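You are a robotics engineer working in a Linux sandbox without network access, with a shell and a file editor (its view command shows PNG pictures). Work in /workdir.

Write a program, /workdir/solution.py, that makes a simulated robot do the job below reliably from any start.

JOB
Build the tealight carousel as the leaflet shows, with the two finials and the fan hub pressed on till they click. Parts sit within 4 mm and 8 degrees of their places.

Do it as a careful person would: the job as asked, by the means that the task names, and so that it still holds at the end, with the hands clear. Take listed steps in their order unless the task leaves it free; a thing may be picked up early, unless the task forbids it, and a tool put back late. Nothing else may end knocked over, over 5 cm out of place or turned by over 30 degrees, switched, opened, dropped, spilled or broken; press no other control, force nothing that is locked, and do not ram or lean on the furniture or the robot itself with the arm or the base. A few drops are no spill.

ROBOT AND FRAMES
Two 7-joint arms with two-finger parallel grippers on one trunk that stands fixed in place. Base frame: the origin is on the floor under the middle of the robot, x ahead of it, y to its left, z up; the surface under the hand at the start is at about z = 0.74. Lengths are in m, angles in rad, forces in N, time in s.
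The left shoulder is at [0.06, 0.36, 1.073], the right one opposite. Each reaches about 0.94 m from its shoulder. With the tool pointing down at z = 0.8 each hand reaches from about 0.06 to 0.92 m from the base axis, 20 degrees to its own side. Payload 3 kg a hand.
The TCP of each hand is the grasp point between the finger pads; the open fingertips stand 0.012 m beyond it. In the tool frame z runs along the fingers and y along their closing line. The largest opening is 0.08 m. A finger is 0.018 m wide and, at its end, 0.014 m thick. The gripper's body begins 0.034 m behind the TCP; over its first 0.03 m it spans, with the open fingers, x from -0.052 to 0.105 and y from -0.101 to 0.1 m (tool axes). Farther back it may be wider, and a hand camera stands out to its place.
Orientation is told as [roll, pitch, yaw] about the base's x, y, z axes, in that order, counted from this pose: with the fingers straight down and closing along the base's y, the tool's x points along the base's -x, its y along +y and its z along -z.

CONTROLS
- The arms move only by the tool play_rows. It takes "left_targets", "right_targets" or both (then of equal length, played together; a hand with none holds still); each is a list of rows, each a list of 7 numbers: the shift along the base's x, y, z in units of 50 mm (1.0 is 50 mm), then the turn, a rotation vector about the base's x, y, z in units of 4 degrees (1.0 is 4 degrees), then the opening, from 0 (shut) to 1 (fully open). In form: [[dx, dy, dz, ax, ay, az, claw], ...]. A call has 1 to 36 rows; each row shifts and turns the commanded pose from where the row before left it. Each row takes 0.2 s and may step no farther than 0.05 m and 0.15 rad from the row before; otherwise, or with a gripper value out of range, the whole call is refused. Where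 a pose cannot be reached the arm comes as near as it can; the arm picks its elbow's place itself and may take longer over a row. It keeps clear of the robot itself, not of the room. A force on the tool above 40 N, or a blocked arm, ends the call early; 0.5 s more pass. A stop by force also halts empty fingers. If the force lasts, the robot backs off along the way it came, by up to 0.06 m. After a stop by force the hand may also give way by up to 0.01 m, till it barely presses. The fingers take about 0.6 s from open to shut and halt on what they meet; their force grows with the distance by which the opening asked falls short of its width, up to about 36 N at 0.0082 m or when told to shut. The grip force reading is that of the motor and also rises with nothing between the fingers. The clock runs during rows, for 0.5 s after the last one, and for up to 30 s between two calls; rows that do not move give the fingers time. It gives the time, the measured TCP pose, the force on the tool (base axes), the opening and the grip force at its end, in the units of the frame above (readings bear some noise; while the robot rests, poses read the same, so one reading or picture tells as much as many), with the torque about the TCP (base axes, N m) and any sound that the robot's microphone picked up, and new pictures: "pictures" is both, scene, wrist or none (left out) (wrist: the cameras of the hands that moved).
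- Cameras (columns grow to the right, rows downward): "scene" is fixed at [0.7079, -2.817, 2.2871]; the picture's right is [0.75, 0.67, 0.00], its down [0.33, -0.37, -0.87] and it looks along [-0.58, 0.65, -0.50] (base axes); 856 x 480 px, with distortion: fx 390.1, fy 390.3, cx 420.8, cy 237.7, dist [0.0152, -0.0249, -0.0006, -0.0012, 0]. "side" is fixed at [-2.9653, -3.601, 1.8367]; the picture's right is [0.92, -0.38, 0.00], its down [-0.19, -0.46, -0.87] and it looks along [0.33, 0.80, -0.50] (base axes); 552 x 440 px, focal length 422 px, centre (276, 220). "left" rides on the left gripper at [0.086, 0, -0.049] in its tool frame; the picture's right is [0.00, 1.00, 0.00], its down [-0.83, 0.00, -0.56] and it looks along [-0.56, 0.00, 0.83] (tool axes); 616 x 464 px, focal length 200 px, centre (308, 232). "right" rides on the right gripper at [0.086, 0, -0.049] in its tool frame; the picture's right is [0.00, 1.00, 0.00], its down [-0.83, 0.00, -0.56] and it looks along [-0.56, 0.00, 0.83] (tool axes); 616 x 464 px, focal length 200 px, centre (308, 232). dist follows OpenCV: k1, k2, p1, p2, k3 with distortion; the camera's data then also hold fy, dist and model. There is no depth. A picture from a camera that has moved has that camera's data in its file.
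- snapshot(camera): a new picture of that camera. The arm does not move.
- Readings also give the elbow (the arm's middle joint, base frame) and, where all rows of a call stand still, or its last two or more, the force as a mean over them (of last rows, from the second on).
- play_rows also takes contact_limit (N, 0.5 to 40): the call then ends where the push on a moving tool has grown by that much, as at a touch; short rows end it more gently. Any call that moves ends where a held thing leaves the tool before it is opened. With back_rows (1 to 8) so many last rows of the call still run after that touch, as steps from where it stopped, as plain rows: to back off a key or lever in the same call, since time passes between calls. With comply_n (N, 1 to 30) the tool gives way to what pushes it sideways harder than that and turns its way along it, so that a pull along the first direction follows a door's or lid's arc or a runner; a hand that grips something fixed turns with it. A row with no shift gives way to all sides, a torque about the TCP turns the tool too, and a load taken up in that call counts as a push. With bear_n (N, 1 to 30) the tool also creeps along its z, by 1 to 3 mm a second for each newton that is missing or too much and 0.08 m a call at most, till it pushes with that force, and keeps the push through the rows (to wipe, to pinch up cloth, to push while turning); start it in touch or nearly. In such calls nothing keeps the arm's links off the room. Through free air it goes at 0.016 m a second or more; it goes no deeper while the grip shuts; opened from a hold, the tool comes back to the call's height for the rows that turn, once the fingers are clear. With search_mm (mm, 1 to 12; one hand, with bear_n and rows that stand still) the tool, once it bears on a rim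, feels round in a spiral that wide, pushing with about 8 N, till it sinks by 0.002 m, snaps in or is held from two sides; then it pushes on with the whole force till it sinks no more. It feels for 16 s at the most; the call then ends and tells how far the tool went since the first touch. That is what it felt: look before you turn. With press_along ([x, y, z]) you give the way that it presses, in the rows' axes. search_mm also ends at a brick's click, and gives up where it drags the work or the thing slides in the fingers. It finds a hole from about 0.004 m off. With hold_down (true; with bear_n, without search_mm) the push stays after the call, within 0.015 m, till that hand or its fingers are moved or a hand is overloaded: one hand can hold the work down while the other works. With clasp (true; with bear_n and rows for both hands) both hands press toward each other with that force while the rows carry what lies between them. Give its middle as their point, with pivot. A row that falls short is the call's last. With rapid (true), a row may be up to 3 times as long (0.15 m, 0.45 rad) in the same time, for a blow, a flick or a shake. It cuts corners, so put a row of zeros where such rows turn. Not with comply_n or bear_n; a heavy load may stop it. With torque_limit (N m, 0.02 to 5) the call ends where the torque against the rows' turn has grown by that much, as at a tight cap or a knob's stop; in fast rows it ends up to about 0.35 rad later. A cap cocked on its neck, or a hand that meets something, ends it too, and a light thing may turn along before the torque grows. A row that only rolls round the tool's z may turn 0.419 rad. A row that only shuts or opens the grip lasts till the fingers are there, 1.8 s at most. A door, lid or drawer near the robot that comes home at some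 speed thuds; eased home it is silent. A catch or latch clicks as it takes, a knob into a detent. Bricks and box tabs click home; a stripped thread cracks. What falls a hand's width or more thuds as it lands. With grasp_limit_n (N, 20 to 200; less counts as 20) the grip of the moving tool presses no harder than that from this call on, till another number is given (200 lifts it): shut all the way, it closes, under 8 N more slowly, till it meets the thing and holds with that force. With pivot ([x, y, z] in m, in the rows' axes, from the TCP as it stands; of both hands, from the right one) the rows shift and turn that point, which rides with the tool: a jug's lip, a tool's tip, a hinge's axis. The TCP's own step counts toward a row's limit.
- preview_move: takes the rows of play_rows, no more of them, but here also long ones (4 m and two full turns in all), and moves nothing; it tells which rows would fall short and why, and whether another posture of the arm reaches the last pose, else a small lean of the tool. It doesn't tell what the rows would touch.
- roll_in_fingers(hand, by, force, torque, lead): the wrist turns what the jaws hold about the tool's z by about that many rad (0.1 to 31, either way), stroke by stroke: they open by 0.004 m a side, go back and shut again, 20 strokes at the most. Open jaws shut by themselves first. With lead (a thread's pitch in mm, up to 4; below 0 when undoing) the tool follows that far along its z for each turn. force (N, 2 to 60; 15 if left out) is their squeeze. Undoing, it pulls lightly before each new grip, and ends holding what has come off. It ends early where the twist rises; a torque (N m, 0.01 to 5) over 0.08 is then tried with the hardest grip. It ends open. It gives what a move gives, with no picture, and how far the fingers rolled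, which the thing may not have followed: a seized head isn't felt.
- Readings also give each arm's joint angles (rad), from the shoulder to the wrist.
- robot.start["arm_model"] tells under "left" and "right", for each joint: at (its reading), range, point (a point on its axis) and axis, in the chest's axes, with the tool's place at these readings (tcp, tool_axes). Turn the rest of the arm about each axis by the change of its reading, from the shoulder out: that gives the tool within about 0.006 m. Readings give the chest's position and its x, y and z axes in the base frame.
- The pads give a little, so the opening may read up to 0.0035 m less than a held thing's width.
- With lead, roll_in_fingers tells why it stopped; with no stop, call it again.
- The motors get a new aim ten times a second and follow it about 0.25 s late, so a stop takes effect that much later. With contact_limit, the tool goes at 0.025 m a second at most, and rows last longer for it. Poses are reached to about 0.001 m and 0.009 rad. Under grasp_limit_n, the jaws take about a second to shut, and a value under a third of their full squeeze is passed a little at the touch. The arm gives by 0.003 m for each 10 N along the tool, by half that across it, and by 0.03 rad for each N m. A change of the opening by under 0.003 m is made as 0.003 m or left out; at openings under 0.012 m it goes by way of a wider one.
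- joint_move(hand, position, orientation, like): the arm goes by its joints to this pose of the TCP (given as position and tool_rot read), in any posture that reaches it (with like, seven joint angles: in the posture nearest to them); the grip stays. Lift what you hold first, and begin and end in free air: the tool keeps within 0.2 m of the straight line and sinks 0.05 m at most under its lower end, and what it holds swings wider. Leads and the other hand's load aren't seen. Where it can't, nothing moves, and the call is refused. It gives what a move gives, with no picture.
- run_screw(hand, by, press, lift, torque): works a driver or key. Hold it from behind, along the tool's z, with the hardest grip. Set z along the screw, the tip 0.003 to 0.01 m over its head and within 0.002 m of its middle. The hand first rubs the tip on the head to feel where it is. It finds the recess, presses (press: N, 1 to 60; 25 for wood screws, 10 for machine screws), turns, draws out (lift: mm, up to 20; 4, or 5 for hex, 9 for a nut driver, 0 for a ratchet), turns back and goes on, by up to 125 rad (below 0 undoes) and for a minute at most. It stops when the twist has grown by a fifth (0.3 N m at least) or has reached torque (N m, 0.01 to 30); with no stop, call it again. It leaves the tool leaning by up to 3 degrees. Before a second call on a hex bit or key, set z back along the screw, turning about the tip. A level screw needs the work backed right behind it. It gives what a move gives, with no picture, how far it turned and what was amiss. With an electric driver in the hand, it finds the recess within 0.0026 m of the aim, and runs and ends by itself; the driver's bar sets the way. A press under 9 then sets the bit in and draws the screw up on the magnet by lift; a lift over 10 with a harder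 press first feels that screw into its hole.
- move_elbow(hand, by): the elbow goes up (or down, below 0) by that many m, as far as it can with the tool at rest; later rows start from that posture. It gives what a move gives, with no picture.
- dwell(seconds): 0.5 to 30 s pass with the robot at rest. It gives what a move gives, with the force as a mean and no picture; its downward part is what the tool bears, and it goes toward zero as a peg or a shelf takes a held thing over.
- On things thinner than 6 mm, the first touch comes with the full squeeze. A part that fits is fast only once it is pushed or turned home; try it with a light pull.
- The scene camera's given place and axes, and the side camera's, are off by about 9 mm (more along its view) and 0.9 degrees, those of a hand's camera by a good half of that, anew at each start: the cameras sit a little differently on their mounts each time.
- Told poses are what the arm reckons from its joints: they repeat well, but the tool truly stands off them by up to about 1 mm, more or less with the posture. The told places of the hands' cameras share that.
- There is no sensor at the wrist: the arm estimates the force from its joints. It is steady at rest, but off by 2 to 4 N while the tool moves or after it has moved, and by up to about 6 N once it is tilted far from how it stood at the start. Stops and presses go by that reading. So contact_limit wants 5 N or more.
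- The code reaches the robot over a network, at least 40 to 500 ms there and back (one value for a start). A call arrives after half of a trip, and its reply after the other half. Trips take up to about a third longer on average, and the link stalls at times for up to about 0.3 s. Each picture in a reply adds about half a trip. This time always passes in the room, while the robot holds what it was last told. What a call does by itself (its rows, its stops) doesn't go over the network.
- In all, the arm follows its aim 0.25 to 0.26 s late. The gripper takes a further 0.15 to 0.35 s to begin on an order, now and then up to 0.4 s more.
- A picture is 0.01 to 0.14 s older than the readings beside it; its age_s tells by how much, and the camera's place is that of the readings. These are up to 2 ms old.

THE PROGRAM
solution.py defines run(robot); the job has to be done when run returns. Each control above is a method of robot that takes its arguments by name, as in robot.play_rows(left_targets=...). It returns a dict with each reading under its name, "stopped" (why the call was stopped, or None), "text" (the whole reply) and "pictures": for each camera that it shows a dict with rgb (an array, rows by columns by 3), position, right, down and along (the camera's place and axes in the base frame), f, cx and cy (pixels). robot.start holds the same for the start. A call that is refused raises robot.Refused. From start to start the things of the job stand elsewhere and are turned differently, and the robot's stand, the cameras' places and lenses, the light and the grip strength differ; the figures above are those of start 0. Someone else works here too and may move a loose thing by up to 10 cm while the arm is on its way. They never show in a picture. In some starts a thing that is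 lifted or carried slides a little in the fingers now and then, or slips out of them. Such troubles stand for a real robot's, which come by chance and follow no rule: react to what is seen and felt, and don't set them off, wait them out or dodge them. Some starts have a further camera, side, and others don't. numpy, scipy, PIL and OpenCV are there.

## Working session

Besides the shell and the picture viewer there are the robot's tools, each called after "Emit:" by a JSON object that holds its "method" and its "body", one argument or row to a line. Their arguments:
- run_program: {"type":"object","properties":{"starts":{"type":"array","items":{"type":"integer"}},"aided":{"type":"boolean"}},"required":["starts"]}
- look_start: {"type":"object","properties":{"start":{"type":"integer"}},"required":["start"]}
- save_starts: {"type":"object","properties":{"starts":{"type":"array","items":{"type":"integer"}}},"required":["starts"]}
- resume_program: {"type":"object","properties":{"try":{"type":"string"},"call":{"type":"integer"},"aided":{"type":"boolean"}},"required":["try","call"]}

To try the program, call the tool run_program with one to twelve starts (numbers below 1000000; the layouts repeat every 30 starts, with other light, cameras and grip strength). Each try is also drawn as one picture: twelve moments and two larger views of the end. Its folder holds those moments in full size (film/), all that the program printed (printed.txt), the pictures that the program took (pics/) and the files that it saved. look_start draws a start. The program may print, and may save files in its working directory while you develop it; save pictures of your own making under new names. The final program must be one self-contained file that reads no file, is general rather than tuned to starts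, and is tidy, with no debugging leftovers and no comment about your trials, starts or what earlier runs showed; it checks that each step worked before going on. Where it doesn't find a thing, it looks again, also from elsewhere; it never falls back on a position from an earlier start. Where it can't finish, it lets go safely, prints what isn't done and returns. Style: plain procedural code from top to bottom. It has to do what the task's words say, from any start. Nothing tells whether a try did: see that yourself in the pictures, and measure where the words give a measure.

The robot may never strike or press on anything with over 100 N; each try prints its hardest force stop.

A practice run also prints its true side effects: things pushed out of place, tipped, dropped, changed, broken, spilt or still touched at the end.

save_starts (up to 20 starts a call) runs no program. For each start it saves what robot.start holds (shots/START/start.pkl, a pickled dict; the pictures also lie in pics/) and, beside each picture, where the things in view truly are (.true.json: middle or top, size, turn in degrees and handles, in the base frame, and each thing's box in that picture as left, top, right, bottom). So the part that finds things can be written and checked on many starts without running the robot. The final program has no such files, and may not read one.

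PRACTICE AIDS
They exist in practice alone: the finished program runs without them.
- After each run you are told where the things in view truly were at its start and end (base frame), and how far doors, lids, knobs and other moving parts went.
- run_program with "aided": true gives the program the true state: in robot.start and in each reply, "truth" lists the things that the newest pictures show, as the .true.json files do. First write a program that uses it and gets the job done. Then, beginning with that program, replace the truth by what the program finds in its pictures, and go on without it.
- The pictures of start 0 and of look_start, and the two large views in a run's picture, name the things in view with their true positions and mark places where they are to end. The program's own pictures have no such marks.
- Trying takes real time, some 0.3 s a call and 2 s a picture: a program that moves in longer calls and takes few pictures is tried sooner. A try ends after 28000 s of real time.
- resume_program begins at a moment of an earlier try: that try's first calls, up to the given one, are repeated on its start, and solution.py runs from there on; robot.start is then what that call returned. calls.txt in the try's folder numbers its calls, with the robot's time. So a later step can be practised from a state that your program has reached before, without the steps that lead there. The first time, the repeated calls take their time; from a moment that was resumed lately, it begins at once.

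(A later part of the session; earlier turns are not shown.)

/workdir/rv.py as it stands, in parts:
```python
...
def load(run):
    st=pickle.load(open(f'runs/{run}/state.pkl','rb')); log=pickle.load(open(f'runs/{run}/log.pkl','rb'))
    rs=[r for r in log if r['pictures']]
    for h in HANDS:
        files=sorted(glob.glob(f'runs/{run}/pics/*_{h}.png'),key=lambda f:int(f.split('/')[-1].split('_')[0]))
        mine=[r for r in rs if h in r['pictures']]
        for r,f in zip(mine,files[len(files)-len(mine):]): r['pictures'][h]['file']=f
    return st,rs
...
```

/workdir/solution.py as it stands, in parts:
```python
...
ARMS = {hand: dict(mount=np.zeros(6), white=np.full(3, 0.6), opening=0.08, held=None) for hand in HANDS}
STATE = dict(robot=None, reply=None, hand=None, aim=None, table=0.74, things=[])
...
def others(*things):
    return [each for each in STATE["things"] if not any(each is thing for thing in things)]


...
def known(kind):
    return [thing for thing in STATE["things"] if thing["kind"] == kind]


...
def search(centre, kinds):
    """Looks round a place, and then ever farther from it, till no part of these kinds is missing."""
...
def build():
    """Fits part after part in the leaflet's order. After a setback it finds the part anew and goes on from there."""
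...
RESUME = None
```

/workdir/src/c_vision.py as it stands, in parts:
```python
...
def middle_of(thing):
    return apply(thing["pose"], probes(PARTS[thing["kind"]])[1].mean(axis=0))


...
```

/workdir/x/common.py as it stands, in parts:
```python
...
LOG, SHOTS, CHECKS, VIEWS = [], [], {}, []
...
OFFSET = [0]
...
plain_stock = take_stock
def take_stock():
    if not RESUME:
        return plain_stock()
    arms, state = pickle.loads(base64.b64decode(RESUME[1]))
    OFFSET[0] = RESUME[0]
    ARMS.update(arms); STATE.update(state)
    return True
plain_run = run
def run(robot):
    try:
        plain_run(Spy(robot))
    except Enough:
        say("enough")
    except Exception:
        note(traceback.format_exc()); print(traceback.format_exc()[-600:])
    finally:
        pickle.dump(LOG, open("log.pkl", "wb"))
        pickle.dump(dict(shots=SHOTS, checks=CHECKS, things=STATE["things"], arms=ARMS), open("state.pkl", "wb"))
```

```bash
cd /workdir && cat > build.py <<'EOF'
#!/usr/bin/env python3
# build.py final | dev [extra files] | resume RUN:CALL[:refind] ... [extra files]
import sys,glob,pickle,base64,os
import numpy as np
text=''.join(open(f).read() for f in sorted(glob.glob('/workdir/src/[a-y]_*.py')))
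mode=sys.argv[1]; extra=sys.argv[2:]
if mode=='final':
    text=''.join(l for l in text.splitlines(True) if '#DEV' not in l)
else:
    resumes=[]
    for spec in [e for e in extra if ':' in e]:
        run,call,*refind=spec.split(':'); call=int(call)
        st=pickle.load(open(f'/workdir/runs/{run}/state.pkl','rb'))
        log=pickle.load(open(f'/workdir/runs/{run}/log.pkl','rb'))
        r=log[call-1-st.get('offset',0)]
        k=call-1-st.get('offset',0)
        while 'left_position' not in log[k]: k-=1
        r=log[k]
        key=[float(x) for x in list(r['left_position'])+list(r['right_position'])+[r['time']/1000]]
        resumes.append((call,base64.b64encode(st['checks'][call]).decode(),key,refind))
    extra=[e for e in extra if ':' not in e]
    text+=''.join(open(f).read() for f in extra)+open('/workdir/x/common.py').read()+f'RESUMES = {resumes!r}\n'
open('/workdir/solution.py','w').write(text.rstrip()+'\n')
EOF
python3 - <<'EOF'
s=open('/workdir/x/common.py').read()
s=s.replace('''    if not RESUME:
        return plain_stock()
    arms, state = pickle.loads(base64.b64decode(RESUME[1]))
    OFFSET[0] = RESUME[0]
    ARMS.update(arms); STATE.update(state)
    return True''','''    r = STATE["robot"].start
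    if not RESUMES or r["time"] < 1:
        return plain_stock()
    key = np.r_[r["left_position"], r["right_position"], r["time"] / 1000]
    call, blob, _, refind = min(RESUMES, key=lambda each: norm(key - each[2]))
    arms, state = pickle.loads(base64.b64decode(blob))
    OFFSET[0] = call
    ARMS.update(arms); STATE.update(state)
    for kind in refind:
        thing = [t for t in known(kind) if not t["host"]][-1]
        STATE["things"] = others(thing)
        search(middle_of(thing), [kind])
    return True''')
s=s.replace('dict(shots=SHOTS,','dict(offset=OFFSET[0], shots=SHOTS,')
open('/workdir/x/common.py','w').write(s)
EOF
cat > x/beam.py <<'EOF'

ONLY = ["beam"]
EOF
./build.py resume 025_start121:462:beam 025_start125:564:beam 025_start130:523:beam 025_start131:485:beam x/beam.py && python3 -c "import solution" && ls -la solution.py; cat src/c_vision.py
```

```text
-rw-r--r-- 1 agent agent 116331 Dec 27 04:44 solution.py
# ---------------------------------------------------------------- seeing

CAMERA_PLACE = np.array([0.086, 0.0, -0.049])
FINGERS_DOWN = np.diag([-1.0, 1.0, -1.0, 1.0])
FINGER = [block((-9.5, 9.5), (0, 14), (12.7, -5)),
          np.vstack([block((-10, 10), (6, 15), [-5]), block((-11, 11), (13, 27), (-18, -36))])]


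def tool_of(reply, hand):
    roll, pitch, yaw = np.degrees(reply[hand + "_tool_rot"])
    return frame(reply[hand + "_position"], yaw, pitch, roll) @ FINGERS_DOWN


def make_view(reply, picture, hand, mount, white):
    axes = Rotation.from_matrix(np.c_[picture["right"], picture["down"], picture["along"]]).as_matrix()
    view = dict(hand=hand, tool=tool_of(reply, hand), opening=reply[hand + "_width"], axes=axes, f=picture["f"],
                centre=np.array([picture["cx"], picture["cy"]]) - 0.5, rgb=np.uint8(picture["rgb"]),
                white=np.float32(white), maps={})
    return aim_view(view, mount)


def project(view, points):
    local = (points - view["camera"][:3, 3]) @ view["camera"][:3, :3]
    return view["centre"] + view["f"] * local[..., :2] / np.maximum(local[..., 2:], 0.005)


def sample(image, pixels):
    """An 8-bit image's values, from 0 to 1, at pixel positions of any shape; 0 outside it."""
    flat = np.clip(pixels, -9, 9999).reshape(-1, 2).astype(np.float32)
    grid = np.pad(flat, ((0, 512 - len(flat) % 512), (0, 0))).reshape(-1, 512, 2)
    values = cv2.remap(image, grid, None, cv2.INTER_LINEAR) / np.float32(255)
    return values.reshape(-1, *image.shape[2:])[:len(flat)].reshape(pixels.shape[:-1] + image.shape[2:])


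def finger_pieces(opening):
    return [(corners + [0, opening / 2, 0]) * [1, side, 1] for corners in FINGER for side in (1, -1)]


def place_camera(view, mount):
    view["camera"] = np.eye(4)
    view["camera"][:3, :3] = view["axes"] @ Rotation.from_rotvec(mount[3:], degrees=True).as_matrix()
    view["camera"][:3, 3] = apply(view["tool"], CAMERA_PLACE + mount[:3])


def masked(view, pieces):
    """The view with these pieces, given by their corners in the room, left out of account."""
    free = view["free"].copy()
    for corners in pieces:
        hull = cv2.convexHull(np.clip(project(view, corners), -9999, 9999).round().astype(np.int32))
        cv2.fillConvexPoly(free, hull, 0)
        cv2.polylines(free, [hull], True, 0, 2)
    return dict(view, free=free)


def aim_view(view, mount):
    """Corrects the view's camera by its mounting error and masks the hand out of the picture."""
    place_camera(view, mount)
    view["free"] = np.pad(np.full(np.array(view["rgb"].shape[:2]) - 8, 255, np.uint8), 4)
    hand = finger_pieces(view["opening"]) + [block((-21, 21), (-102, 102), (-35, -70))]
    view["free"] = masked(view, [apply(view["tool"], piece) for piece in hand])["free"]
    return view


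def likeness(view, colour):
    """An 8-bit image of how well the picture matches a colour."""
    if colour not in view["maps"]:
        soft = cv2.GaussianBlur(view["rgb"] / np.float32(255), (0, 0), 1.0) / view["white"] + 0.04
        light = soft.mean(axis=2)
        if colour == "dark":
            match = 1 / (1 + (light / cv2.GaussianBlur(light, (0, 0), 7) / 0.7) ** 4)
        elif colour == "edge":
            match = 1 - 1 / (1 + (cv2.dilate(np.hypot(*np.gradient(np.log(light))), None) / 0.035) ** 2)
        else:
            red, blue, tolerance, least, most = COLOURS[colour]
            distance = np.hypot(np.log(soft[..., 0] / soft[..., 1]) - red, np.log(soft[..., 2] / soft[..., 1]) - blue)
            match = np.clip(0.5 + 5 * np.minimum(light - least, most - light), 0, 1) / (1 + (distance / tolerance) ** 4)
        view["maps"][colour] = np.uint8(255 * match + 0.5)
    return view["maps"][colour]


def trace(view, pose, corners):
    """Points along a convex piece's outline in the picture: in the part's frame, as pixels, and their normals."""
    pixels = project(view, apply(pose, corners))
    order = cv2.convexHull(pixels.astype(np.float32), returnPoints=False)[:, 0]
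    order = np.r_[order, order[0]]
    sides = np.diff(pixels[order], axis=0)
    lengths = norm(sides, axis=1) + 1e-9
    ends = np.cumsum(lengths)
    along = np.linspace(0, ends[-1], int(np.clip(ends[-1] / 2.5, 10, 160)), endpoint=False) + 1e-6
    side = np.minimum(np.searchsorted(ends, along), len(ends) - 1)
    share = (1 - (ends[side] - along) / lengths[side])[:, None]
    points = corners[order[side]] * (1 - share) + corners[order[side + 1]] * share
    normals = sides[side][:, ::-1] * [1, -1] / lengths[side, None]
    return points, project(view, apply(pose, points)), normals


def covered(pixels, outline):
    """Which pixels lie within a traced outline."""
    _, rim, normals = outline
    return ((pixels[:, None] - rim) * normals).sum(axis=2).max(axis=1) < 0


def outlines(view, part, pose):
    """The visible outlines of a part as (colour, points, pixels, normals)."""
    traces = [trace(view, pose, corners) for _, corners in part["pieces"]]
    result = []
    for (colour, _), own in zip(part["pieces"], traces):
        keep = np.ones(len(own[0]), bool)
        for other in traces:
            if other is not own:
                keep &= ~covered(own[1] + 0.3 * own[2], other)
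        if colour in COLOURS:
            result.append((colour, *(array[keep] for array in own)))
    for colour, corners, side in [("dark", hole, 1) for hole in part["holes"]] + part.get("faces", []):
        sight = view["camera"][:3, 3] - apply(pose, corners.mean(axis=0))
        if side * sight @ pose[:3, 2] > (0.15 if colour == "wax" else 0.45) * norm(sight):
            result.append((colour, *trace(view, pose, corners)))
    return result


def find_edges(view, part, pose, span):
    """Looks up to span pixels across the part's outline for its true edge.

    Gives one row for each outline point in view: the point (3), its edge's pixel (2), the normal (2) and a weight.
    """
    rows = [np.zeros((0, 8))]
    offsets = np.arange(-span - 2.5, span + 2.6, 0.5)
    for colour, points, pixels, normals in outlines(view, part, pose):
        seen = sample(view["free"], pixels) > 0.99
        if not seen.any():
            continue
        points, pixels, normals = points[seen], pixels[seen], normals[seen]
        across = pixels[:, None] + normals[:, None] * offsets[:, None]
        along = normals[:, None, ::-1] * [0.8, -0.8]
        rgb = sum(sample(view["rgb"], across + side * along) for side in (-1, 0, 1)) / (3 * view["white"])
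        match = sample(likeness(view, colour), across) * sample(view["free"], across)
        change = norm(rgb[:, 6:-2] - rgb[:, 2:-6], axis=2)
        strength = change * match[:, :-8] * (1.0 if colour == "metal" else 1.15 - match[:, 8:])
        peaks = (change[:, 1:-1] >= change[:, :-2]) & (change[:, 1:-1] >= change[:, 2:])
        strength = strength[:, 1:-1] * peaks * sample(view["free"], across[:, 9:-1])
        best = np.argmax(strength / (1 + (offsets[5:-5] / span) ** 2), axis=1)
        index = np.arange(len(best))
        before, at, after = (change[index, best + k] for k in range(3))
        offset = offsets[best + 5] + 0.25 * np.clip((after - before) / (2 * at - before - after + 1e-9), -1, 1)
        contrast = strength[index, best] / (0.2 + 0.8 * np.minimum(rgb[index, best + 5].mean(axis=1), 1))
        weight = np.clip((contrast - 0.02) / 0.06, 0, 1)
        rows.append(np.c_[points, pixels + normals * offset[:, None], normals, weight])
    return np.vstack(rows)


def misfit(view, pose, edges):
    """How many pixels each outline point lies off its edge."""
    return ((project(view, apply(pose, edges[:, :3])) - edges[:, 3:5]) * edges[:, 5:7]).sum(axis=1)


def support(views, pose, edges):
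    """The share of the outline in view that lies on an edge of the right colour."""
    good = np.concatenate([rows[:, 7] * (np.abs(misfit(view, pose, rows)) < 1.0) for view, rows in zip(views, edges)])
    return good.sum() / max(len(good), 20)


def robust(errors, scale):
    return np.sign(errors) * scale * np.sqrt(np.log1p((errors / scale) ** 2))


def fit(views, part, pose, play, spans=(6, 3, 2), pivot=None):
    """Moves a part onto its edges in the views. Gives its pose and its support.

    play tells how far it may be off along (mm) and about (degrees) the axes of pivot, by default those of the room.
    """
    play = np.array(play, float) * [MM, MM, MM, 1, 1, 1]
    free = np.eye(6)[:, play > 0] * play[:, None]
    values = np.zeros(free.shape[1])
    pivot = frame(pose[:3, 3]) if pivot is None else pivot
    offset = inv(pivot) @ pose

    def moved(trial):
        return pivot @ nudged(np.eye(4), free @ trial) @ offset

    def errors(trial):
        now = moved(trial)
        return np.concatenate([rows[:, 7] * robust(misfit(view, now, rows), span / 4)
                               for view, rows in zip(views, edges)] + [trial])

    for span in spans:
        edges = [find_edges(view, part, moved(values), span) for view in views]
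        values = least_squares(errors, values, max_nfev=8).x
    return moved(values), support(views, moved(values), edges)


def colour_score(views, colour, points, facing=None):
    """The mean match with a colour over points (... x n x 3) in all views that show them, or their face."""
    total = weight = 0
    for view in views:
        pixels = project(view, points)
        free = sample(view["free"], pixels)
        sight = view["camera"][:3, 3] - points[..., 0, :]
        distance = norm(sight, axis=-1)
        trust = np.minimum(0.3 / distance, 1) ** 2
        if facing is not None:
            trust = trust * np.clip(((sight * facing).sum(axis=-1) / distance - 0.15) / 0.2, 0, 1)
        total = total + trust * (free * sample(likeness(view, colour), pixels)).sum(axis=-1)
        weight = weight + trust * free.sum(axis=-1)
    return total / (weight + 0.15 * points.shape[-2])


def spin_onto_holes(views, part, pose, least=0.0):
    """The pose turned about its own axis till its holes lie on dark spots, if any show well enough."""
    middles = np.array([hole.mean(axis=0) for hole in part["holes"]])
    yaws = np.arange(-part["period"] / 2 - 2, part["period"] / 2 + 2.1)
    scores = colour_score(views, "dark", np.array([apply(pose @ frame(yaw=yaw), middles) for yaw in yaws]))
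    scores = np.convolve(scores, np.full(5, 0.2), "valid") - 0.0004 * np.abs(yaws[2:-2])
    note("   spin", round(scores.max(), 2), yaws[2 + np.argmax(scores)])  #DEV
    return pose @ frame(yaw=yaws[2 + np.argmax(scores)]) if scores.max() > least else pose


def lean_onto_spindle(views, pose):
    """The turntable's pose leaned, within the play of its pin, till its spindle lies on brass."""
    upright = frame(pose[:3, 3], heading(pose[:3, 0]))
    leans = lattice([0, 0, 0], [4, 4, 0], 0.25)
    points = np.vstack([ring(2.2, z)[::7] for z in range(60, 131, 14)]) @ upright[:3, :3].T
    turns = Rotation.from_rotvec(leans, degrees=True).as_matrix()
    scores = colour_score(views, "brass", pose[:3, 3] + points @ turns.swapaxes(1, 2))
    best = leans[scores >= scores.max() - 0.02].mean(axis=0)
    return nudged(upright, np.r_[0, 0, 0, best]) if scores.max() > 0.3 else pose


def measure(views, part, pose, play, pivot=None):
    """Fits a part to the views from a pose that is nearly right. Gives its pose and its support."""
    if part["holes"] and part["period"] < 180:
        pose = fit(views, dict(part, holes=[]), pose, [*play[:5], 0], (8, 4), pivot)[0]
        pose = spin_onto_holes(views, part, pose, 0.5)
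    return fit(views, part, pose, play, (8, 5, 4, 3, 2), pivot)


def along_axis(part, pose):
    axis = toward(0) if part["period"] >= 180 else UP
    return [pose @ frame(by * MM * axis) for by in (0, 8, -8, 16, -16)]


def best_fit(views, part, starts, play, pivot=None):
    """Measures a part from the first of these poses and, if that leaves doubt, from the others too."""
    pose, good = measure(views, part, starts[0], play, pivot)
    rivals = [measure(views, part, start, play, pivot) for start in starts[1:] if good < 0.62]
    return max([(pose, good)] + [rival for rival in rivals if rival[1] > good + 0.2], key=itemgetter(1))


def solve_mount(views, base):
    """Finds how the camera truly sits on the hand from several views of the base.

    Gives the mounting error, the base's pose and the support of the worst view.
    """
    scale = np.array([10 * MM] * 3 + [1.0] * 3 + [20 * MM, 20 * MM, 5 * MM, 10.0])
    values = np.zeros(10)

    def arrange(trial):
        trial = trial * scale
        for view in views:
            place_camera(view, trial[:6])
        return nudged(base, np.r_[trial[6:9], 0, 0, trial[9]])

    for span in (28, 10, 4, 3, 2, 2):
        pose = arrange(values)
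        for view in views:
            aim_view(view, values[:6] * scale[:6])
        if span == 3:
            spun = spin_onto_holes(views, PARTS["base"], pose)
            base[:3, :3], pose = spun[:3, :3], spun
        part = PARTS["base"] if span <= 3 else dict(PARTS["base"], holes=[])
        edges = [find_edges(view, part, pose, span) for view in views]

        def errors(trial):
            moved = arrange(trial)
            return np.concatenate([rows[:, 7] * robust(misfit(view, moved, rows), span / 4)
                                   for view, rows in zip(views, edges)] + [trial])

        values = least_squares(errors, values, max_nfev=15).x
    pose = arrange(values)
    return values[:6] * scale[:6], pose, min(support([view], pose, [rows]) for view, rows in zip(views, edges))


def probes(part):
    """The colour by which a part is found, and points within it that must show that colour."""
    colour = part.get("shows", part["pieces"][0][0])
    if "inside" in part:
        return colour, part["inside"]
    own = [corners for each, corners in part["pieces"] if each == colour]
    pick = np.random.default_rng(0)
    return colour, np.vstack([corners.mean(axis=0) + share * pick.permutation(corners - corners.mean(axis=0))[:count]
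                              for corners in own for share, count in ((0.9, 24 // len(own)), (0.5, 12 // len(own)))])


def pose_scores(views, part, places, turns):
    """How well the part shows with the middle of its probes at these places and turned by these matrices."""
    colour, inside = probes(part)
    facing = part["facing"] * turns[..., 2] if "facing" in part else None
    scores = [colour_score(views, colour, places[..., None, :] + (points - inside.mean(axis=0)) @ turns.swapaxes(-1, -2),
                           facing) for points in (inside, part.get("outside")) if points is not None]
    return scores[0] - sum(scores[1:])


def climb(views, part, place, turn, play):
    """Betters a rough pose by trying poses round it."""
    dice = np.random.default_rng(0)
    for size in (1.0, 0.6, 0.35, 0.2):
        steps = np.vstack([np.zeros(6), dice.uniform(-size, size, (150, 6)) * play])
        places = place + MM * steps[:, :3]
        turns = Rotation.from_rotvec(steps[:, 3:], degrees=True).as_matrix() @ turn
        scores = pose_scores(views, part, places, turns)
        best = np.argmax(np.where(scores >= scores.max() - 0.01, -norm(
            places - places[scores >= scores.max() - 0.01].mean(axis=0), axis=1), -np.inf))
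        place, turn = places[best], turns[best]
    pose = np.eye(4)
    pose[:3, :3], pose[:3, 3] = turn, place - turn @ probes(part)[1].mean(axis=0)
    return pose, scores[best]


def attitudes(part, tumbled):
    """The ways in which a part may lie, as rotation matrices."""
    yaws = np.arange(0, 360, 20)
    if not tumbled:
        angles = [(0, 0, yaw) for yaw in np.arange(0, part["period"] if part["period"] >= 180 else 1, 10)]
    elif part["period"] >= 180:
        angles = list(product(range(0, part["period"], 45), (0, 30), yaws))
    else:
        angles = [(0, 0, 0), (180, 0, 0)] + [(0, pitch, yaw) for pitch in range(23, 160, 22) for yaw in yaws]
    return Rotation.from_euler("xyz", angles, degrees=True).as_matrix()


def lattice(centre, reach, step):
    axes = [middle + np.arange(-span, span + 1e-6, step) for middle, span in zip(centre, reach)]
    return np.stack(np.meshgrid(*axes, indexing="ij"), axis=-1).reshape(-1, 3)


def corners_of(thing):
    return [apply(thing["pose"], corners) for _, corners in PARTS[thing["kind"]]["pieces"]]


def middle_of(thing):
    return apply(thing["pose"], probes(PARTS[thing["kind"]])[1].mean(axis=0))


def find_flat(views, kind, places, yaws):
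    """The pose of the base, a tray or the leaflet among these places and yaws, and how well it shows there."""
    part = PARTS[kind]
    turns = Rotation.from_euler("z", np.array(yaws, float)[:, None], degrees=True).as_matrix()
    middles = places[:, None] + turns @ part["inside"].mean(axis=0)
    scores = pose_scores(views, part, middles, turns)
    place, turn = np.unravel_index(np.argmax(scores), scores.shape)
    return climb(views, part, middles[place, turn], turns[turn], [10, 10, 0, 0, 0, 4])


def resting(lowest):
    """Whether a part whose lowest point is this high lies on the table, on a tray, or on the base or in its recess."""
    return (np.abs(lowest - STATE["table"]) < 0.0035) | (np.abs(lowest - STATE["table"] - 0.0175) < 0.0055)
```

Emit:
{"method": "resume_program", "body": {
  "try": "025_start121",
  "call": 462
}}

```text
start 121: the program ran to its end; ended at 856 s after 40 calls; force stops 0; side effects: none; picture: runs/026_start121/film.png
truly, at the start (base frame, m): carousel base middle [0.694, 0.152, 0.75], turned -89.0 degrees; carousel turntable middle [0.72, -0.165, 0.817], turned -90.0 degrees; green wooden tree middle [0.603, -0.1, 0.778], turned -90.0 degrees; green wooden tree middle [0.603, -0.153, 0.778], turned -90.0 degrees; green wooden tree middle [0.553, -0.267, 0.768], turned -49.0 degrees; turned pillar middle [0.75, -0.007, 0.808], turned -90.0 degrees; turned pillar middle [0.75, -0.063, 0.808], turned -90.0 degrees; cross beam middle [0.638, 0.383, 0.772], turned 0.0 degrees; fan vane middle [0.518, 0.479, 0.775], turned 90.0 degrees; fan vane middle [0.566, 0.479, 0.775], turned 90.0 degrees; fan vane middle [0.614, 0.479, 0.775], turned 90.0 degrees; fan vane middle [0.662, 0.479, 0.775], turned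 90.0 degrees; fan vane middle [0.71, 0.479, 0.775], turned 90.0 degrees; fan vane middle [0.758, 0.479, 0.775], turned 90.0 degrees; cream tealight middle [0.495, 0.353, 0.766], turned -175.0 degrees; cream tealight middle [0.607, 0.275, 0.759], turned 0.0 degrees
truly, at the end (base frame, m): carousel base middle [0.695, 0.152, 0.75], turned -89.0 degrees; carousel turntable middle [0.695, 0.152, 0.819], turned -93.0 degrees; green wooden tree middle [0.711, 0.177, 0.794], turned 104.0 degrees; green wooden tree middle [0.709, 0.124, 0.794], turned -3.0 degrees; green wooden tree middle [0.664, 0.153, 0.794], turned 40.0 degrees; turned pillar middle [0.696, 0.072, 0.81], turned -89.0 degrees; turned pillar middle [0.694, 0.232, 0.81], turned -89.0 degrees; cross beam middle [0.695, 0.151, 0.861], turned -89.0 degrees; fan vane middle [0.518, 0.479, 0.775], turned 90.0 degrees; fan vane middle [0.566, 0.479, 0.775], turned 90.0 degrees; fan vane middle [0.614, 0.479, 0.775], turned 90.0 degrees; fan vane middle [0.662, 0.479, 0.775], turned 90.0 degrees; fan vane middle [0.71, 0.479, 0.775], turned 90.0 degrees; fan vane middle [0.758, 0.479, 0.775], turned 90.0 degrees; cream tealight middle [0.639, 0.103, 0.761], turned 158.0 degrees; cream tealight middle [0.753, 0.105, 0.761], turned 93.0 degrees
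enough
```

Emit:
{"method": "resume_program", "body": {
  "try": "025_start125",
  "call": 564
}}

```text
start 125: the program ran to its end; ended at 1097 s after 50 calls; force stops 0; side effects: none; picture: runs/027_start125/film.png
truly, at the start (base frame, m): carousel base middle [0.527, 0.151, 0.75], turned -85.0 degrees; carousel turntable middle [0.579, -0.17, 0.817], turned -91.0 degrees; green wooden tree middle [0.464, -0.103, 0.778], turned -91.0 degrees; green wooden tree middle [0.548, -0.275, 0.768], turned -88.0 degrees; green wooden tree middle [0.461, -0.209, 0.778], turned -91.0 degrees; turned pillar middle [0.612, -0.013, 0.808], turned -91.0 degrees; turned pillar middle [0.611, -0.069, 0.808], turned -91.0 degrees; cross beam middle [0.488, 0.383, 0.772], turned 0.0 degrees; fan vane middle [0.368, 0.479, 0.775], turned 90.0 degrees; fan vane middle [0.416, 0.479, 0.775], turned 90.0 degrees; fan vane middle [0.464, 0.479, 0.775], turned 90.0 degrees; fan vane middle [0.512, 0.479, 0.775], turned 90.0 degrees; fan vane middle [0.56, 0.479, 0.775], turned 90.0 degrees; fan vane middle [0.608, 0.479, 0.775], turned 90.0 degrees; cream tealight middle [0.32, 0.326, 0.759], turned -88.0 degrees; cream tealight middle [0.453, 0.322, 0.766], turned -90.0 degrees
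truly, at the end (base frame, m): carousel base middle [0.527, 0.15, 0.75], turned -85.0 degrees; carousel turntable middle [0.527, 0.15, 0.819], turned -84.0 degrees; green wooden tree middle [0.54, 0.178, 0.794], turned 52.0 degrees; green wooden tree middle [0.545, 0.125, 0.794], turned -174.0 degrees; green wooden tree middle [0.496, 0.147, 0.794], turned 4.0 degrees; turned pillar middle [0.521, 0.23, 0.81], turned -70.0 degrees; turned pillar middle [0.534, 0.07, 0.81], turned -72.0 degrees; cross beam middle [0.527, 0.151, 0.861], turned -85.0 degrees; fan vane middle [0.368, 0.479, 0.775], turned 90.0 degrees; fan vane middle [0.416, 0.479, 0.775], turned 90.0 degrees; fan vane middle [0.464, 0.479, 0.775], turned 90.0 degrees; fan vane middle [0.512, 0.479, 0.775], turned 90.0 degrees; fan vane middle [0.56, 0.479, 0.775], turned 90.0 degrees; fan vane middle [0.608, 0.479, 0.775], turned 90.0 degrees; cream tealight middle [0.58, 0.201, 0.761], turned -129.0 degrees; cream tealight middle [0.467, 0.192, 0.761], turned -122.0 degrees
unfold left at call 569 [-1.1   0.13  1.23  2.47 -0.2   0.64 -3.1 ]
enough
```

Emit:
{"method": "resume_program", "body": {
  "try": "025_start130",
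  "call": 523
}}

```text
start 130: the program ran to its end; ended at 979 s after 40 calls; force stops 0; side effects: none; picture: runs/028_start130/film.png
truly, at the start (base frame, m): carousel base middle [0.428, 0.109, 0.75], turned -81.0 degrees; carousel turntable middle [0.52, -0.215, 0.817], turned -90.0 degrees; green wooden tree middle [0.339, -0.319, 0.768], turned 128.0 degrees; green wooden tree middle [0.403, -0.203, 0.778], turned -90.0 degrees; green wooden tree middle [0.403, -0.256, 0.778], turned -90.0 degrees; turned pillar middle [0.55, -0.057, 0.808], turned -90.0 degrees; turned pillar middle [0.55, -0.113, 0.808], turned -90.0 degrees; cross beam middle [0.437, 0.335, 0.772], turned 0.0 degrees; fan vane middle [0.316, 0.43, 0.775], turned 90.0 degrees; fan vane middle [0.364, 0.43, 0.775], turned 90.0 degrees; fan vane middle [0.412, 0.431, 0.775], turned 90.0 degrees; fan vane middle [0.46, 0.431, 0.775], turned 90.0 degrees; fan vane middle [0.508, 0.431, 0.775], turned 90.0 degrees; fan vane middle [0.556, 0.431, 0.775], turned 90.0 degrees; cream tealight middle [0.402, 0.274, 0.766], turned -90.0 degrees; cream tealight middle [0.472, 0.274, 0.766], turned -90.0 degrees
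truly, at the end (base frame, m): carousel base middle [0.429, 0.109, 0.75], turned -81.0 degrees; carousel turntable middle [0.429, 0.109, 0.819], turned -83.0 degrees; green wooden tree middle [0.441, 0.138, 0.794], turned 168.0 degrees; green wooden tree middle [0.447, 0.084, 0.794], turned -8.0 degrees; green wooden tree middle [0.398, 0.106, 0.794], turned 10.0 degrees; turned pillar middle [0.441, 0.03, 0.81], turned -80.0 degrees; cross beam middle [0.428, 0.108, 0.861], turned -82.0 degrees; fan vane middle [0.364, 0.43, 0.775], turned 90.0 degrees; cream tealight middle [0.365, 0.148, 0.761], turned 76.0 degrees; cream tealight middle [0.492, 0.07, 0.761], turned -113.0 degrees; cream tealight middle [0.478, 0.165, 0.761], turned -97.0 degrees; cream tealight middle [0.38, 0.053, 0.761], turned -9.0 degrees; blue pillar finial middle [0.333, -0.085, 0.769], turned -90.0 degrees; blue pillar finial middle [0.333, -0.145, 0.769], turned -90.0 degrees; red fan hub middle [0.458, -0.077, 0.771], turned -90.0 degrees; turntable board middle [0.438, -0.155, 0.752], turned -90.0 degrees
enough
```

Emit:
{"method": "resume_program", "body": {
  "try": "025_start131",
  "call": 485
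}}

```text
start 131: the program ran to its end; ended at 1068 s after 69 calls; force stops 0; side effects: none; picture: runs/029_start131/film.png
truly, at the start (base frame, m): carousel base middle [0.665, 0.087, 0.75], turned -90.0 degrees; carousel turntable middle [0.73, -0.229, 0.817], turned -91.0 degrees; green wooden tree middle [0.614, -0.163, 0.778], turned -91.0 degrees; green wooden tree middle [0.613, -0.216, 0.778], turned -91.0 degrees; green wooden tree middle [0.613, -0.269, 0.778], turned -91.0 degrees; turned pillar middle [0.762, -0.071, 0.808], turned -91.0 degrees; turned pillar middle [0.762, -0.127, 0.808], turned -91.0 degrees; cross beam middle [0.647, 0.342, 0.772], turned 3.0 degrees; fan vane middle [0.521, 0.431, 0.775], turned 93.0 degrees; fan vane middle [0.569, 0.434, 0.775], turned 93.0 degrees; fan vane middle [0.617, 0.437, 0.775], turned 93.0 degrees; fan vane middle [0.665, 0.439, 0.775], turned 93.0 degrees; fan vane middle [0.713, 0.442, 0.775], turned 93.0 degrees; fan vane middle [0.761, 0.445, 0.775], turned 93.0 degrees; cream tealight middle [0.504, 0.234, 0.758], turned 103.0 degrees; cream tealight middle [0.626, 0.259, 0.766], turned -71.0 degrees
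truly, at the end (base frame, m): carousel base middle [0.669, 0.088, 0.75], turned -92.0 degrees; carousel turntable middle [0.669, 0.088, 0.819], turned -90.0 degrees; green wooden tree middle [0.684, 0.115, 0.794], turned 121.0 degrees; green wooden tree middle [0.684, 0.061, 0.794], turned 179.0 degrees; green wooden tree middle [0.638, 0.088, 0.794], turned 2.0 degrees; turned pillar middle [0.666, 0.008, 0.81], turned -87.0 degrees; turned pillar middle [0.672, 0.168, 0.81], turned -76.0 degrees; cross beam middle [0.669, 0.088, 0.861], turned -92.0 degrees; fan vane middle [0.521, 0.431, 0.775], turned 93.0 degrees; fan vane middle [0.569, 0.434, 0.775], turned 93.0 degrees; fan vane middle [0.617, 0.437, 0.775], turned 93.0 degrees; fan vane middle [0.665, 0.439, 0.775], turned 93.0 degrees; fan vane middle [0.713, 0.442, 0.775], turned 93.0 degrees; fan vane middle [0.761, 0.445, 0.775], turned 93.0 degrees; cream tealight middle [0.728, 0.133, 0.761], turned 118.0 degrees; cream tealight middle [0.611, 0.042, 0.761], turned -89.0 degrees
enough
```

```bash
cd /workdir && cat > x/only1.py <<'EOF'

class OnlyFirst:
    kind = None
    def __contains__(self, tag):
        self.kind = self.kind or tag
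        return tag == self.kind
ONLY = OnlyFirst()
EOF
./build.py resume 025_start124:610:hub 025_start126:522:tealight 025_start122:263:turntable 025_start120:208:tealight x/only1.py && python3 -c "import solution"
```

```text
(no output)
```

Emit:
{"method": "resume_program", "body": {
  "try": "025_start124",
  "call": 610
}}

```text
start 124: the program ran to its end; ended at 1263 s after 77 calls; force stops 0; side effects: none; picture: runs/030_start124/film.png
truly, at the start (base frame, m): carousel base middle [0.648, -0.02, 0.75], turned -87.0 degrees; carousel turntable middle [0.679, -0.366, 0.817], turned -91.0 degrees; green wooden tree middle [0.563, -0.3, 0.778], turned -91.0 degrees; green wooden tree middle [0.562, -0.353, 0.778], turned -91.0 degrees; green wooden tree middle [0.562, -0.406, 0.778], turned -91.0 degrees; turned pillar middle [0.711, -0.208, 0.808], turned -91.0 degrees; turned pillar middle [0.71, -0.264, 0.808], turned -91.0 degrees; cross beam middle [0.588, 0.195, 0.772], turned 1.0 degrees; fan vane middle [0.465, 0.288, 0.775], turned 92.0 degrees; fan vane middle [0.514, 0.289, 0.775], turned 92.0 degrees; fan vane middle [0.561, 0.29, 0.775], turned 92.0 degrees; fan vane middle [0.609, 0.291, 0.775], turned 91.0 degrees; fan vane middle [0.657, 0.293, 0.775], turned 91.0 degrees; fan vane middle [0.705, 0.294, 0.775], turned 91.0 degrees; cream tealight middle [0.42, 0.147, 0.759], turned 90.0 degrees; cream tealight middle [0.555, 0.133, 0.766], turned -89.0 degrees
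truly, at the end (base frame, m): carousel base middle [0.647, -0.021, 0.75], turned -87.0 degrees; carousel turntable middle [0.647, -0.021, 0.819], turned -90.0 degrees; green wooden tree middle [0.662, -0.047, 0.794], turned -165.0 degrees; green wooden tree middle [0.616, -0.021, 0.794], turned 36.0 degrees; green wooden tree middle [0.662, 0.006, 0.794], turned -43.0 degrees; turned pillar middle [0.651, -0.1, 0.81], turned -88.0 degrees; turned pillar middle [0.643, 0.059, 0.81], turned -88.0 degrees; cross beam middle [0.647, -0.021, 0.861], turned -87.0 degrees; fan vane middle [0.466, 0.288, 0.775], turned 91.0 degrees; fan vane middle [0.514, 0.289, 0.775], turned 91.0 degrees; fan vane middle [0.562, 0.29, 0.775], turned 91.0 degrees; fan vane middle [0.609, 0.291, 0.775], turned 91.0 degrees; fan vane middle [0.657, 0.293, 0.775], turned 91.0 degrees; fan vane middle [0.705, 0.294, 0.775], turned 91.0 degrees; cream tealight middle [0.706, -0.065, 0.761], turned 44.0 degrees; cream tealight middle [0.588, 0.024, 0.761], turned -85.0 degrees
setback hub at call 646 shunt
enough
```

Emit:
{"method": "resume_program", "body": {
  "try": "025_start126",
  "call": 522
}}

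```text
start 126: the program ran to its end; ended at 1114 s after 0 calls; force stops 0; side effects: none; picture: runs/031_start126/film.png
truly, at the start (base frame, m): carousel base middle [0.519, 0.015, 0.75], turned -91.0 degrees; carousel turntable middle [0.57, -0.315, 0.817], turned -90.0 degrees; green wooden tree middle [0.453, -0.25, 0.778], turned -90.0 degrees; green wooden tree middle [0.453, -0.303, 0.778], turned -90.0 degrees; green wooden tree middle [0.508, -0.424, 0.768], turned 147.0 degrees; turned pillar middle [0.6, -0.157, 0.808], turned -90.0 degrees; turned pillar middle [0.6, -0.213, 0.808], turned -90.0 degrees; cross beam middle [0.493, 0.246, 0.772], turned -1.0 degrees; fan vane middle [0.375, 0.344, 0.775], turned 89.0 degrees; fan vane middle [0.423, 0.343, 0.775], turned 89.0 degrees; fan vane middle [0.471, 0.342, 0.775], turned 89.0 degrees; fan vane middle [0.519, 0.342, 0.775], turned 89.0 degrees; fan vane middle [0.567, 0.341, 0.775], turned 89.0 degrees; fan vane middle [0.615, 0.34, 0.775], turned 89.0 degrees; cream tealight middle [0.367, 0.181, 0.766], turned 24.0 degrees; cream tealight middle [0.45, 0.139, 0.759], turned 0.0 degrees
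truly, at the end (base frame, m): carousel base middle [0.519, 0.014, 0.75], turned -91.0 degrees; carousel turntable middle [0.57, -0.315, 0.817], turned -90.0 degrees; green wooden tree middle [0.453, -0.25, 0.778], turned -90.0 degrees; green wooden tree middle [0.453, -0.303, 0.778], turned -90.0 degrees; green wooden tree middle [0.508, -0.424, 0.768], turned 147.0 degrees; turned pillar middle [0.6, -0.157, 0.808], turned -90.0 degrees; turned pillar middle [0.6, -0.213, 0.808], turned -90.0 degrees; cross beam middle [0.493, 0.246, 0.772], turned -1.0 degrees; fan vane middle [0.375, 0.344, 0.775], turned 89.0 degrees; fan vane middle [0.423, 0.343, 0.775], turned 89.0 degrees; fan vane middle [0.471, 0.342, 0.775], turned 89.0 degrees; fan vane middle [0.519, 0.342, 0.775], turned 89.0 degrees; fan vane middle [0.567, 0.341, 0.775], turned 89.0 degrees; fan vane middle [0.615, 0.34, 0.775], turned 89.0 degrees; cream tealight middle [0.664, 0.039, 0.748], turned 178.0 degrees; cream tealight middle [0.463, 0.062, 0.761], turned -4.0 degrees
Traceback (most recent call last):
  File "solution.py", line 1666, in run
    plain_run(Spy(robot))
    ~~~~~~~~~^^^^^^^^^^^^
  File "solution.py", line 1584, in run
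    if take_stock():
       ~~~~~~~~~~^^
  File "solution.py", line 1659, in take_stock
    thing = [t for t in known(kind) if not t["host"]][-1]
            ~~~~~~~~~~~~~~~~~~~~~~~~~~~~~~~~~~~~~~~~~^^^^
IndexError: list index out of range
```

Emit:
{"method": "resume_program", "body": {
  "try": "025_start122",
  "call": 263
}}

```text
start 122: the program ran to its end; ended at 527 s after 49 calls; force stops 0; side effects: none; picture: runs/032_start122/film.png
truly, at the start (base frame, m): carousel base middle [0.514, 0.026, 0.75], turned -90.0 degrees; carousel turntable middle [0.57, -0.315, 0.817], turned -90.0 degrees; green wooden tree middle [0.453, -0.25, 0.778], turned -90.0 degrees; green wooden tree middle [0.503, -0.423, 0.768], turned -179.0 degrees; green wooden tree middle [0.42, -0.429, 0.768], turned -170.0 degrees; turned pillar middle [0.6, -0.157, 0.808], turned -90.0 degrees; turned pillar middle [0.6, -0.213, 0.808], turned -90.0 degrees; cross beam middle [0.488, 0.233, 0.772], turned 0.0 degrees; fan vane middle [0.368, 0.329, 0.775], turned 90.0 degrees; fan vane middle [0.416, 0.329, 0.775], turned 90.0 degrees; fan vane middle [0.464, 0.329, 0.775], turned 90.0 degrees; fan vane middle [0.512, 0.329, 0.775], turned 90.0 degrees; fan vane middle [0.56, 0.329, 0.775], turned 90.0 degrees; fan vane middle [0.608, 0.329, 0.775], turned 90.0 degrees; cream tealight middle [0.345, 0.217, 0.766], turned -169.0 degrees; cream tealight middle [0.453, 0.172, 0.766], turned -90.0 degrees
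truly, at the end (base frame, m): carousel base middle [0.516, 0.025, 0.75], turned -91.0 degrees; carousel turntable middle [0.516, 0.025, 0.819], turned 148.0 degrees; green wooden tree middle [0.453, -0.25, 0.778], turned -90.0 degrees; green wooden tree middle [0.503, -0.423, 0.768], turned -179.0 degrees; green wooden tree middle [0.42, -0.429, 0.768], turned -170.0 degrees; turned pillar middle [0.6, -0.157, 0.808], turned -90.0 degrees; turned pillar middle [0.6, -0.213, 0.808], turned -90.0 degrees; cross beam middle [0.488, 0.233, 0.772], turned 0.0 degrees; fan vane middle [0.368, 0.329, 0.775], turned 90.0 degrees; fan vane middle [0.416, 0.329, 0.775], turned 90.0 degrees; fan vane middle [0.464, 0.329, 0.775], turned 90.0 degrees; fan vane middle [0.512, 0.329, 0.775], turned 90.0 degrees; fan vane middle [0.56, 0.329, 0.775], turned 90.0 degrees; fan vane middle [0.608, 0.329, 0.775], turned 90.0 degrees; cream tealight middle [0.46, 0.074, 0.761], turned -171.0 degrees; cream tealight middle [0.573, -0.024, 0.761], turned -102.0 degrees
enough
```

Emit:
{"method": "resume_program", "body": {
  "try": "025_start120",
  "call": 208
}}

```text
start 120: the program ran to its end; ended at 496 s after 55 calls; force stops 0; side effects: none; picture: runs/033_start120/film.png
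truly, at the start (base frame, m): carousel base middle [0.631, -0.041, 0.75], turned -84.0 degrees; carousel turntable middle [0.72, -0.365, 0.817], turned -90.0 degrees; green wooden tree middle [0.598, -0.479, 0.768], turned 2.0 degrees; green wooden tree middle [0.603, -0.353, 0.778], turned -90.0 degrees; green wooden tree middle [0.603, -0.406, 0.778], turned -90.0 degrees; turned pillar middle [0.75, -0.207, 0.808], turned -90.0 degrees; turned pillar middle [0.75, -0.263, 0.808], turned -90.0 degrees; cross beam middle [0.645, 0.204, 0.772], turned 1.0 degrees; fan vane middle [0.523, 0.297, 0.775], turned 91.0 degrees; fan vane middle [0.571, 0.298, 0.775], turned 91.0 degrees; fan vane middle [0.619, 0.299, 0.775], turned 91.0 degrees; fan vane middle [0.667, 0.3, 0.775], turned 91.0 degrees; fan vane middle [0.715, 0.301, 0.775], turned 91.0 degrees; fan vane middle [0.763, 0.302, 0.775], turned 91.0 degrees; cream tealight middle [0.521, 0.137, 0.766], turned -14.0 degrees; cream tealight middle [0.583, 0.136, 0.766], turned 160.0 degrees
truly, at the end (base frame, m): carousel base middle [0.632, -0.041, 0.75], turned -84.0 degrees; carousel turntable middle [0.72, -0.365, 0.817], turned -90.0 degrees; green wooden tree middle [0.598, -0.479, 0.768], turned 2.0 degrees; green wooden tree middle [0.603, -0.353, 0.778], turned -90.0 degrees; green wooden tree middle [0.603, -0.406, 0.778], turned -90.0 degrees; turned pillar middle [0.75, -0.207, 0.808], turned -90.0 degrees; turned pillar middle [0.75, -0.263, 0.808], turned -90.0 degrees; cross beam middle [0.645, 0.204, 0.772], turned 1.0 degrees; fan vane middle [0.523, 0.297, 0.775], turned 91.0 degrees; fan vane middle [0.571, 0.298, 0.775], turned 91.0 degrees; fan vane middle [0.619, 0.299, 0.775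], turned 91.0 degrees; fan vane middle [0.667, 0.3, 0.775], turned 91.0 degrees; fan vane middle [0.715, 0.301, 0.775], turned 91.0 degrees; fan vane middle [0.763, 0.302, 0.775], turned 91.0 degrees; cream tealight middle [0.581, -0.093, 0.761], turned -37.0 degrees; cream tealight middle [0.684, 0.012, 0.761], turned 167.0 degrees
Not done: tealight, turntable, tree, pillar, beam, finial, hub, vane
```

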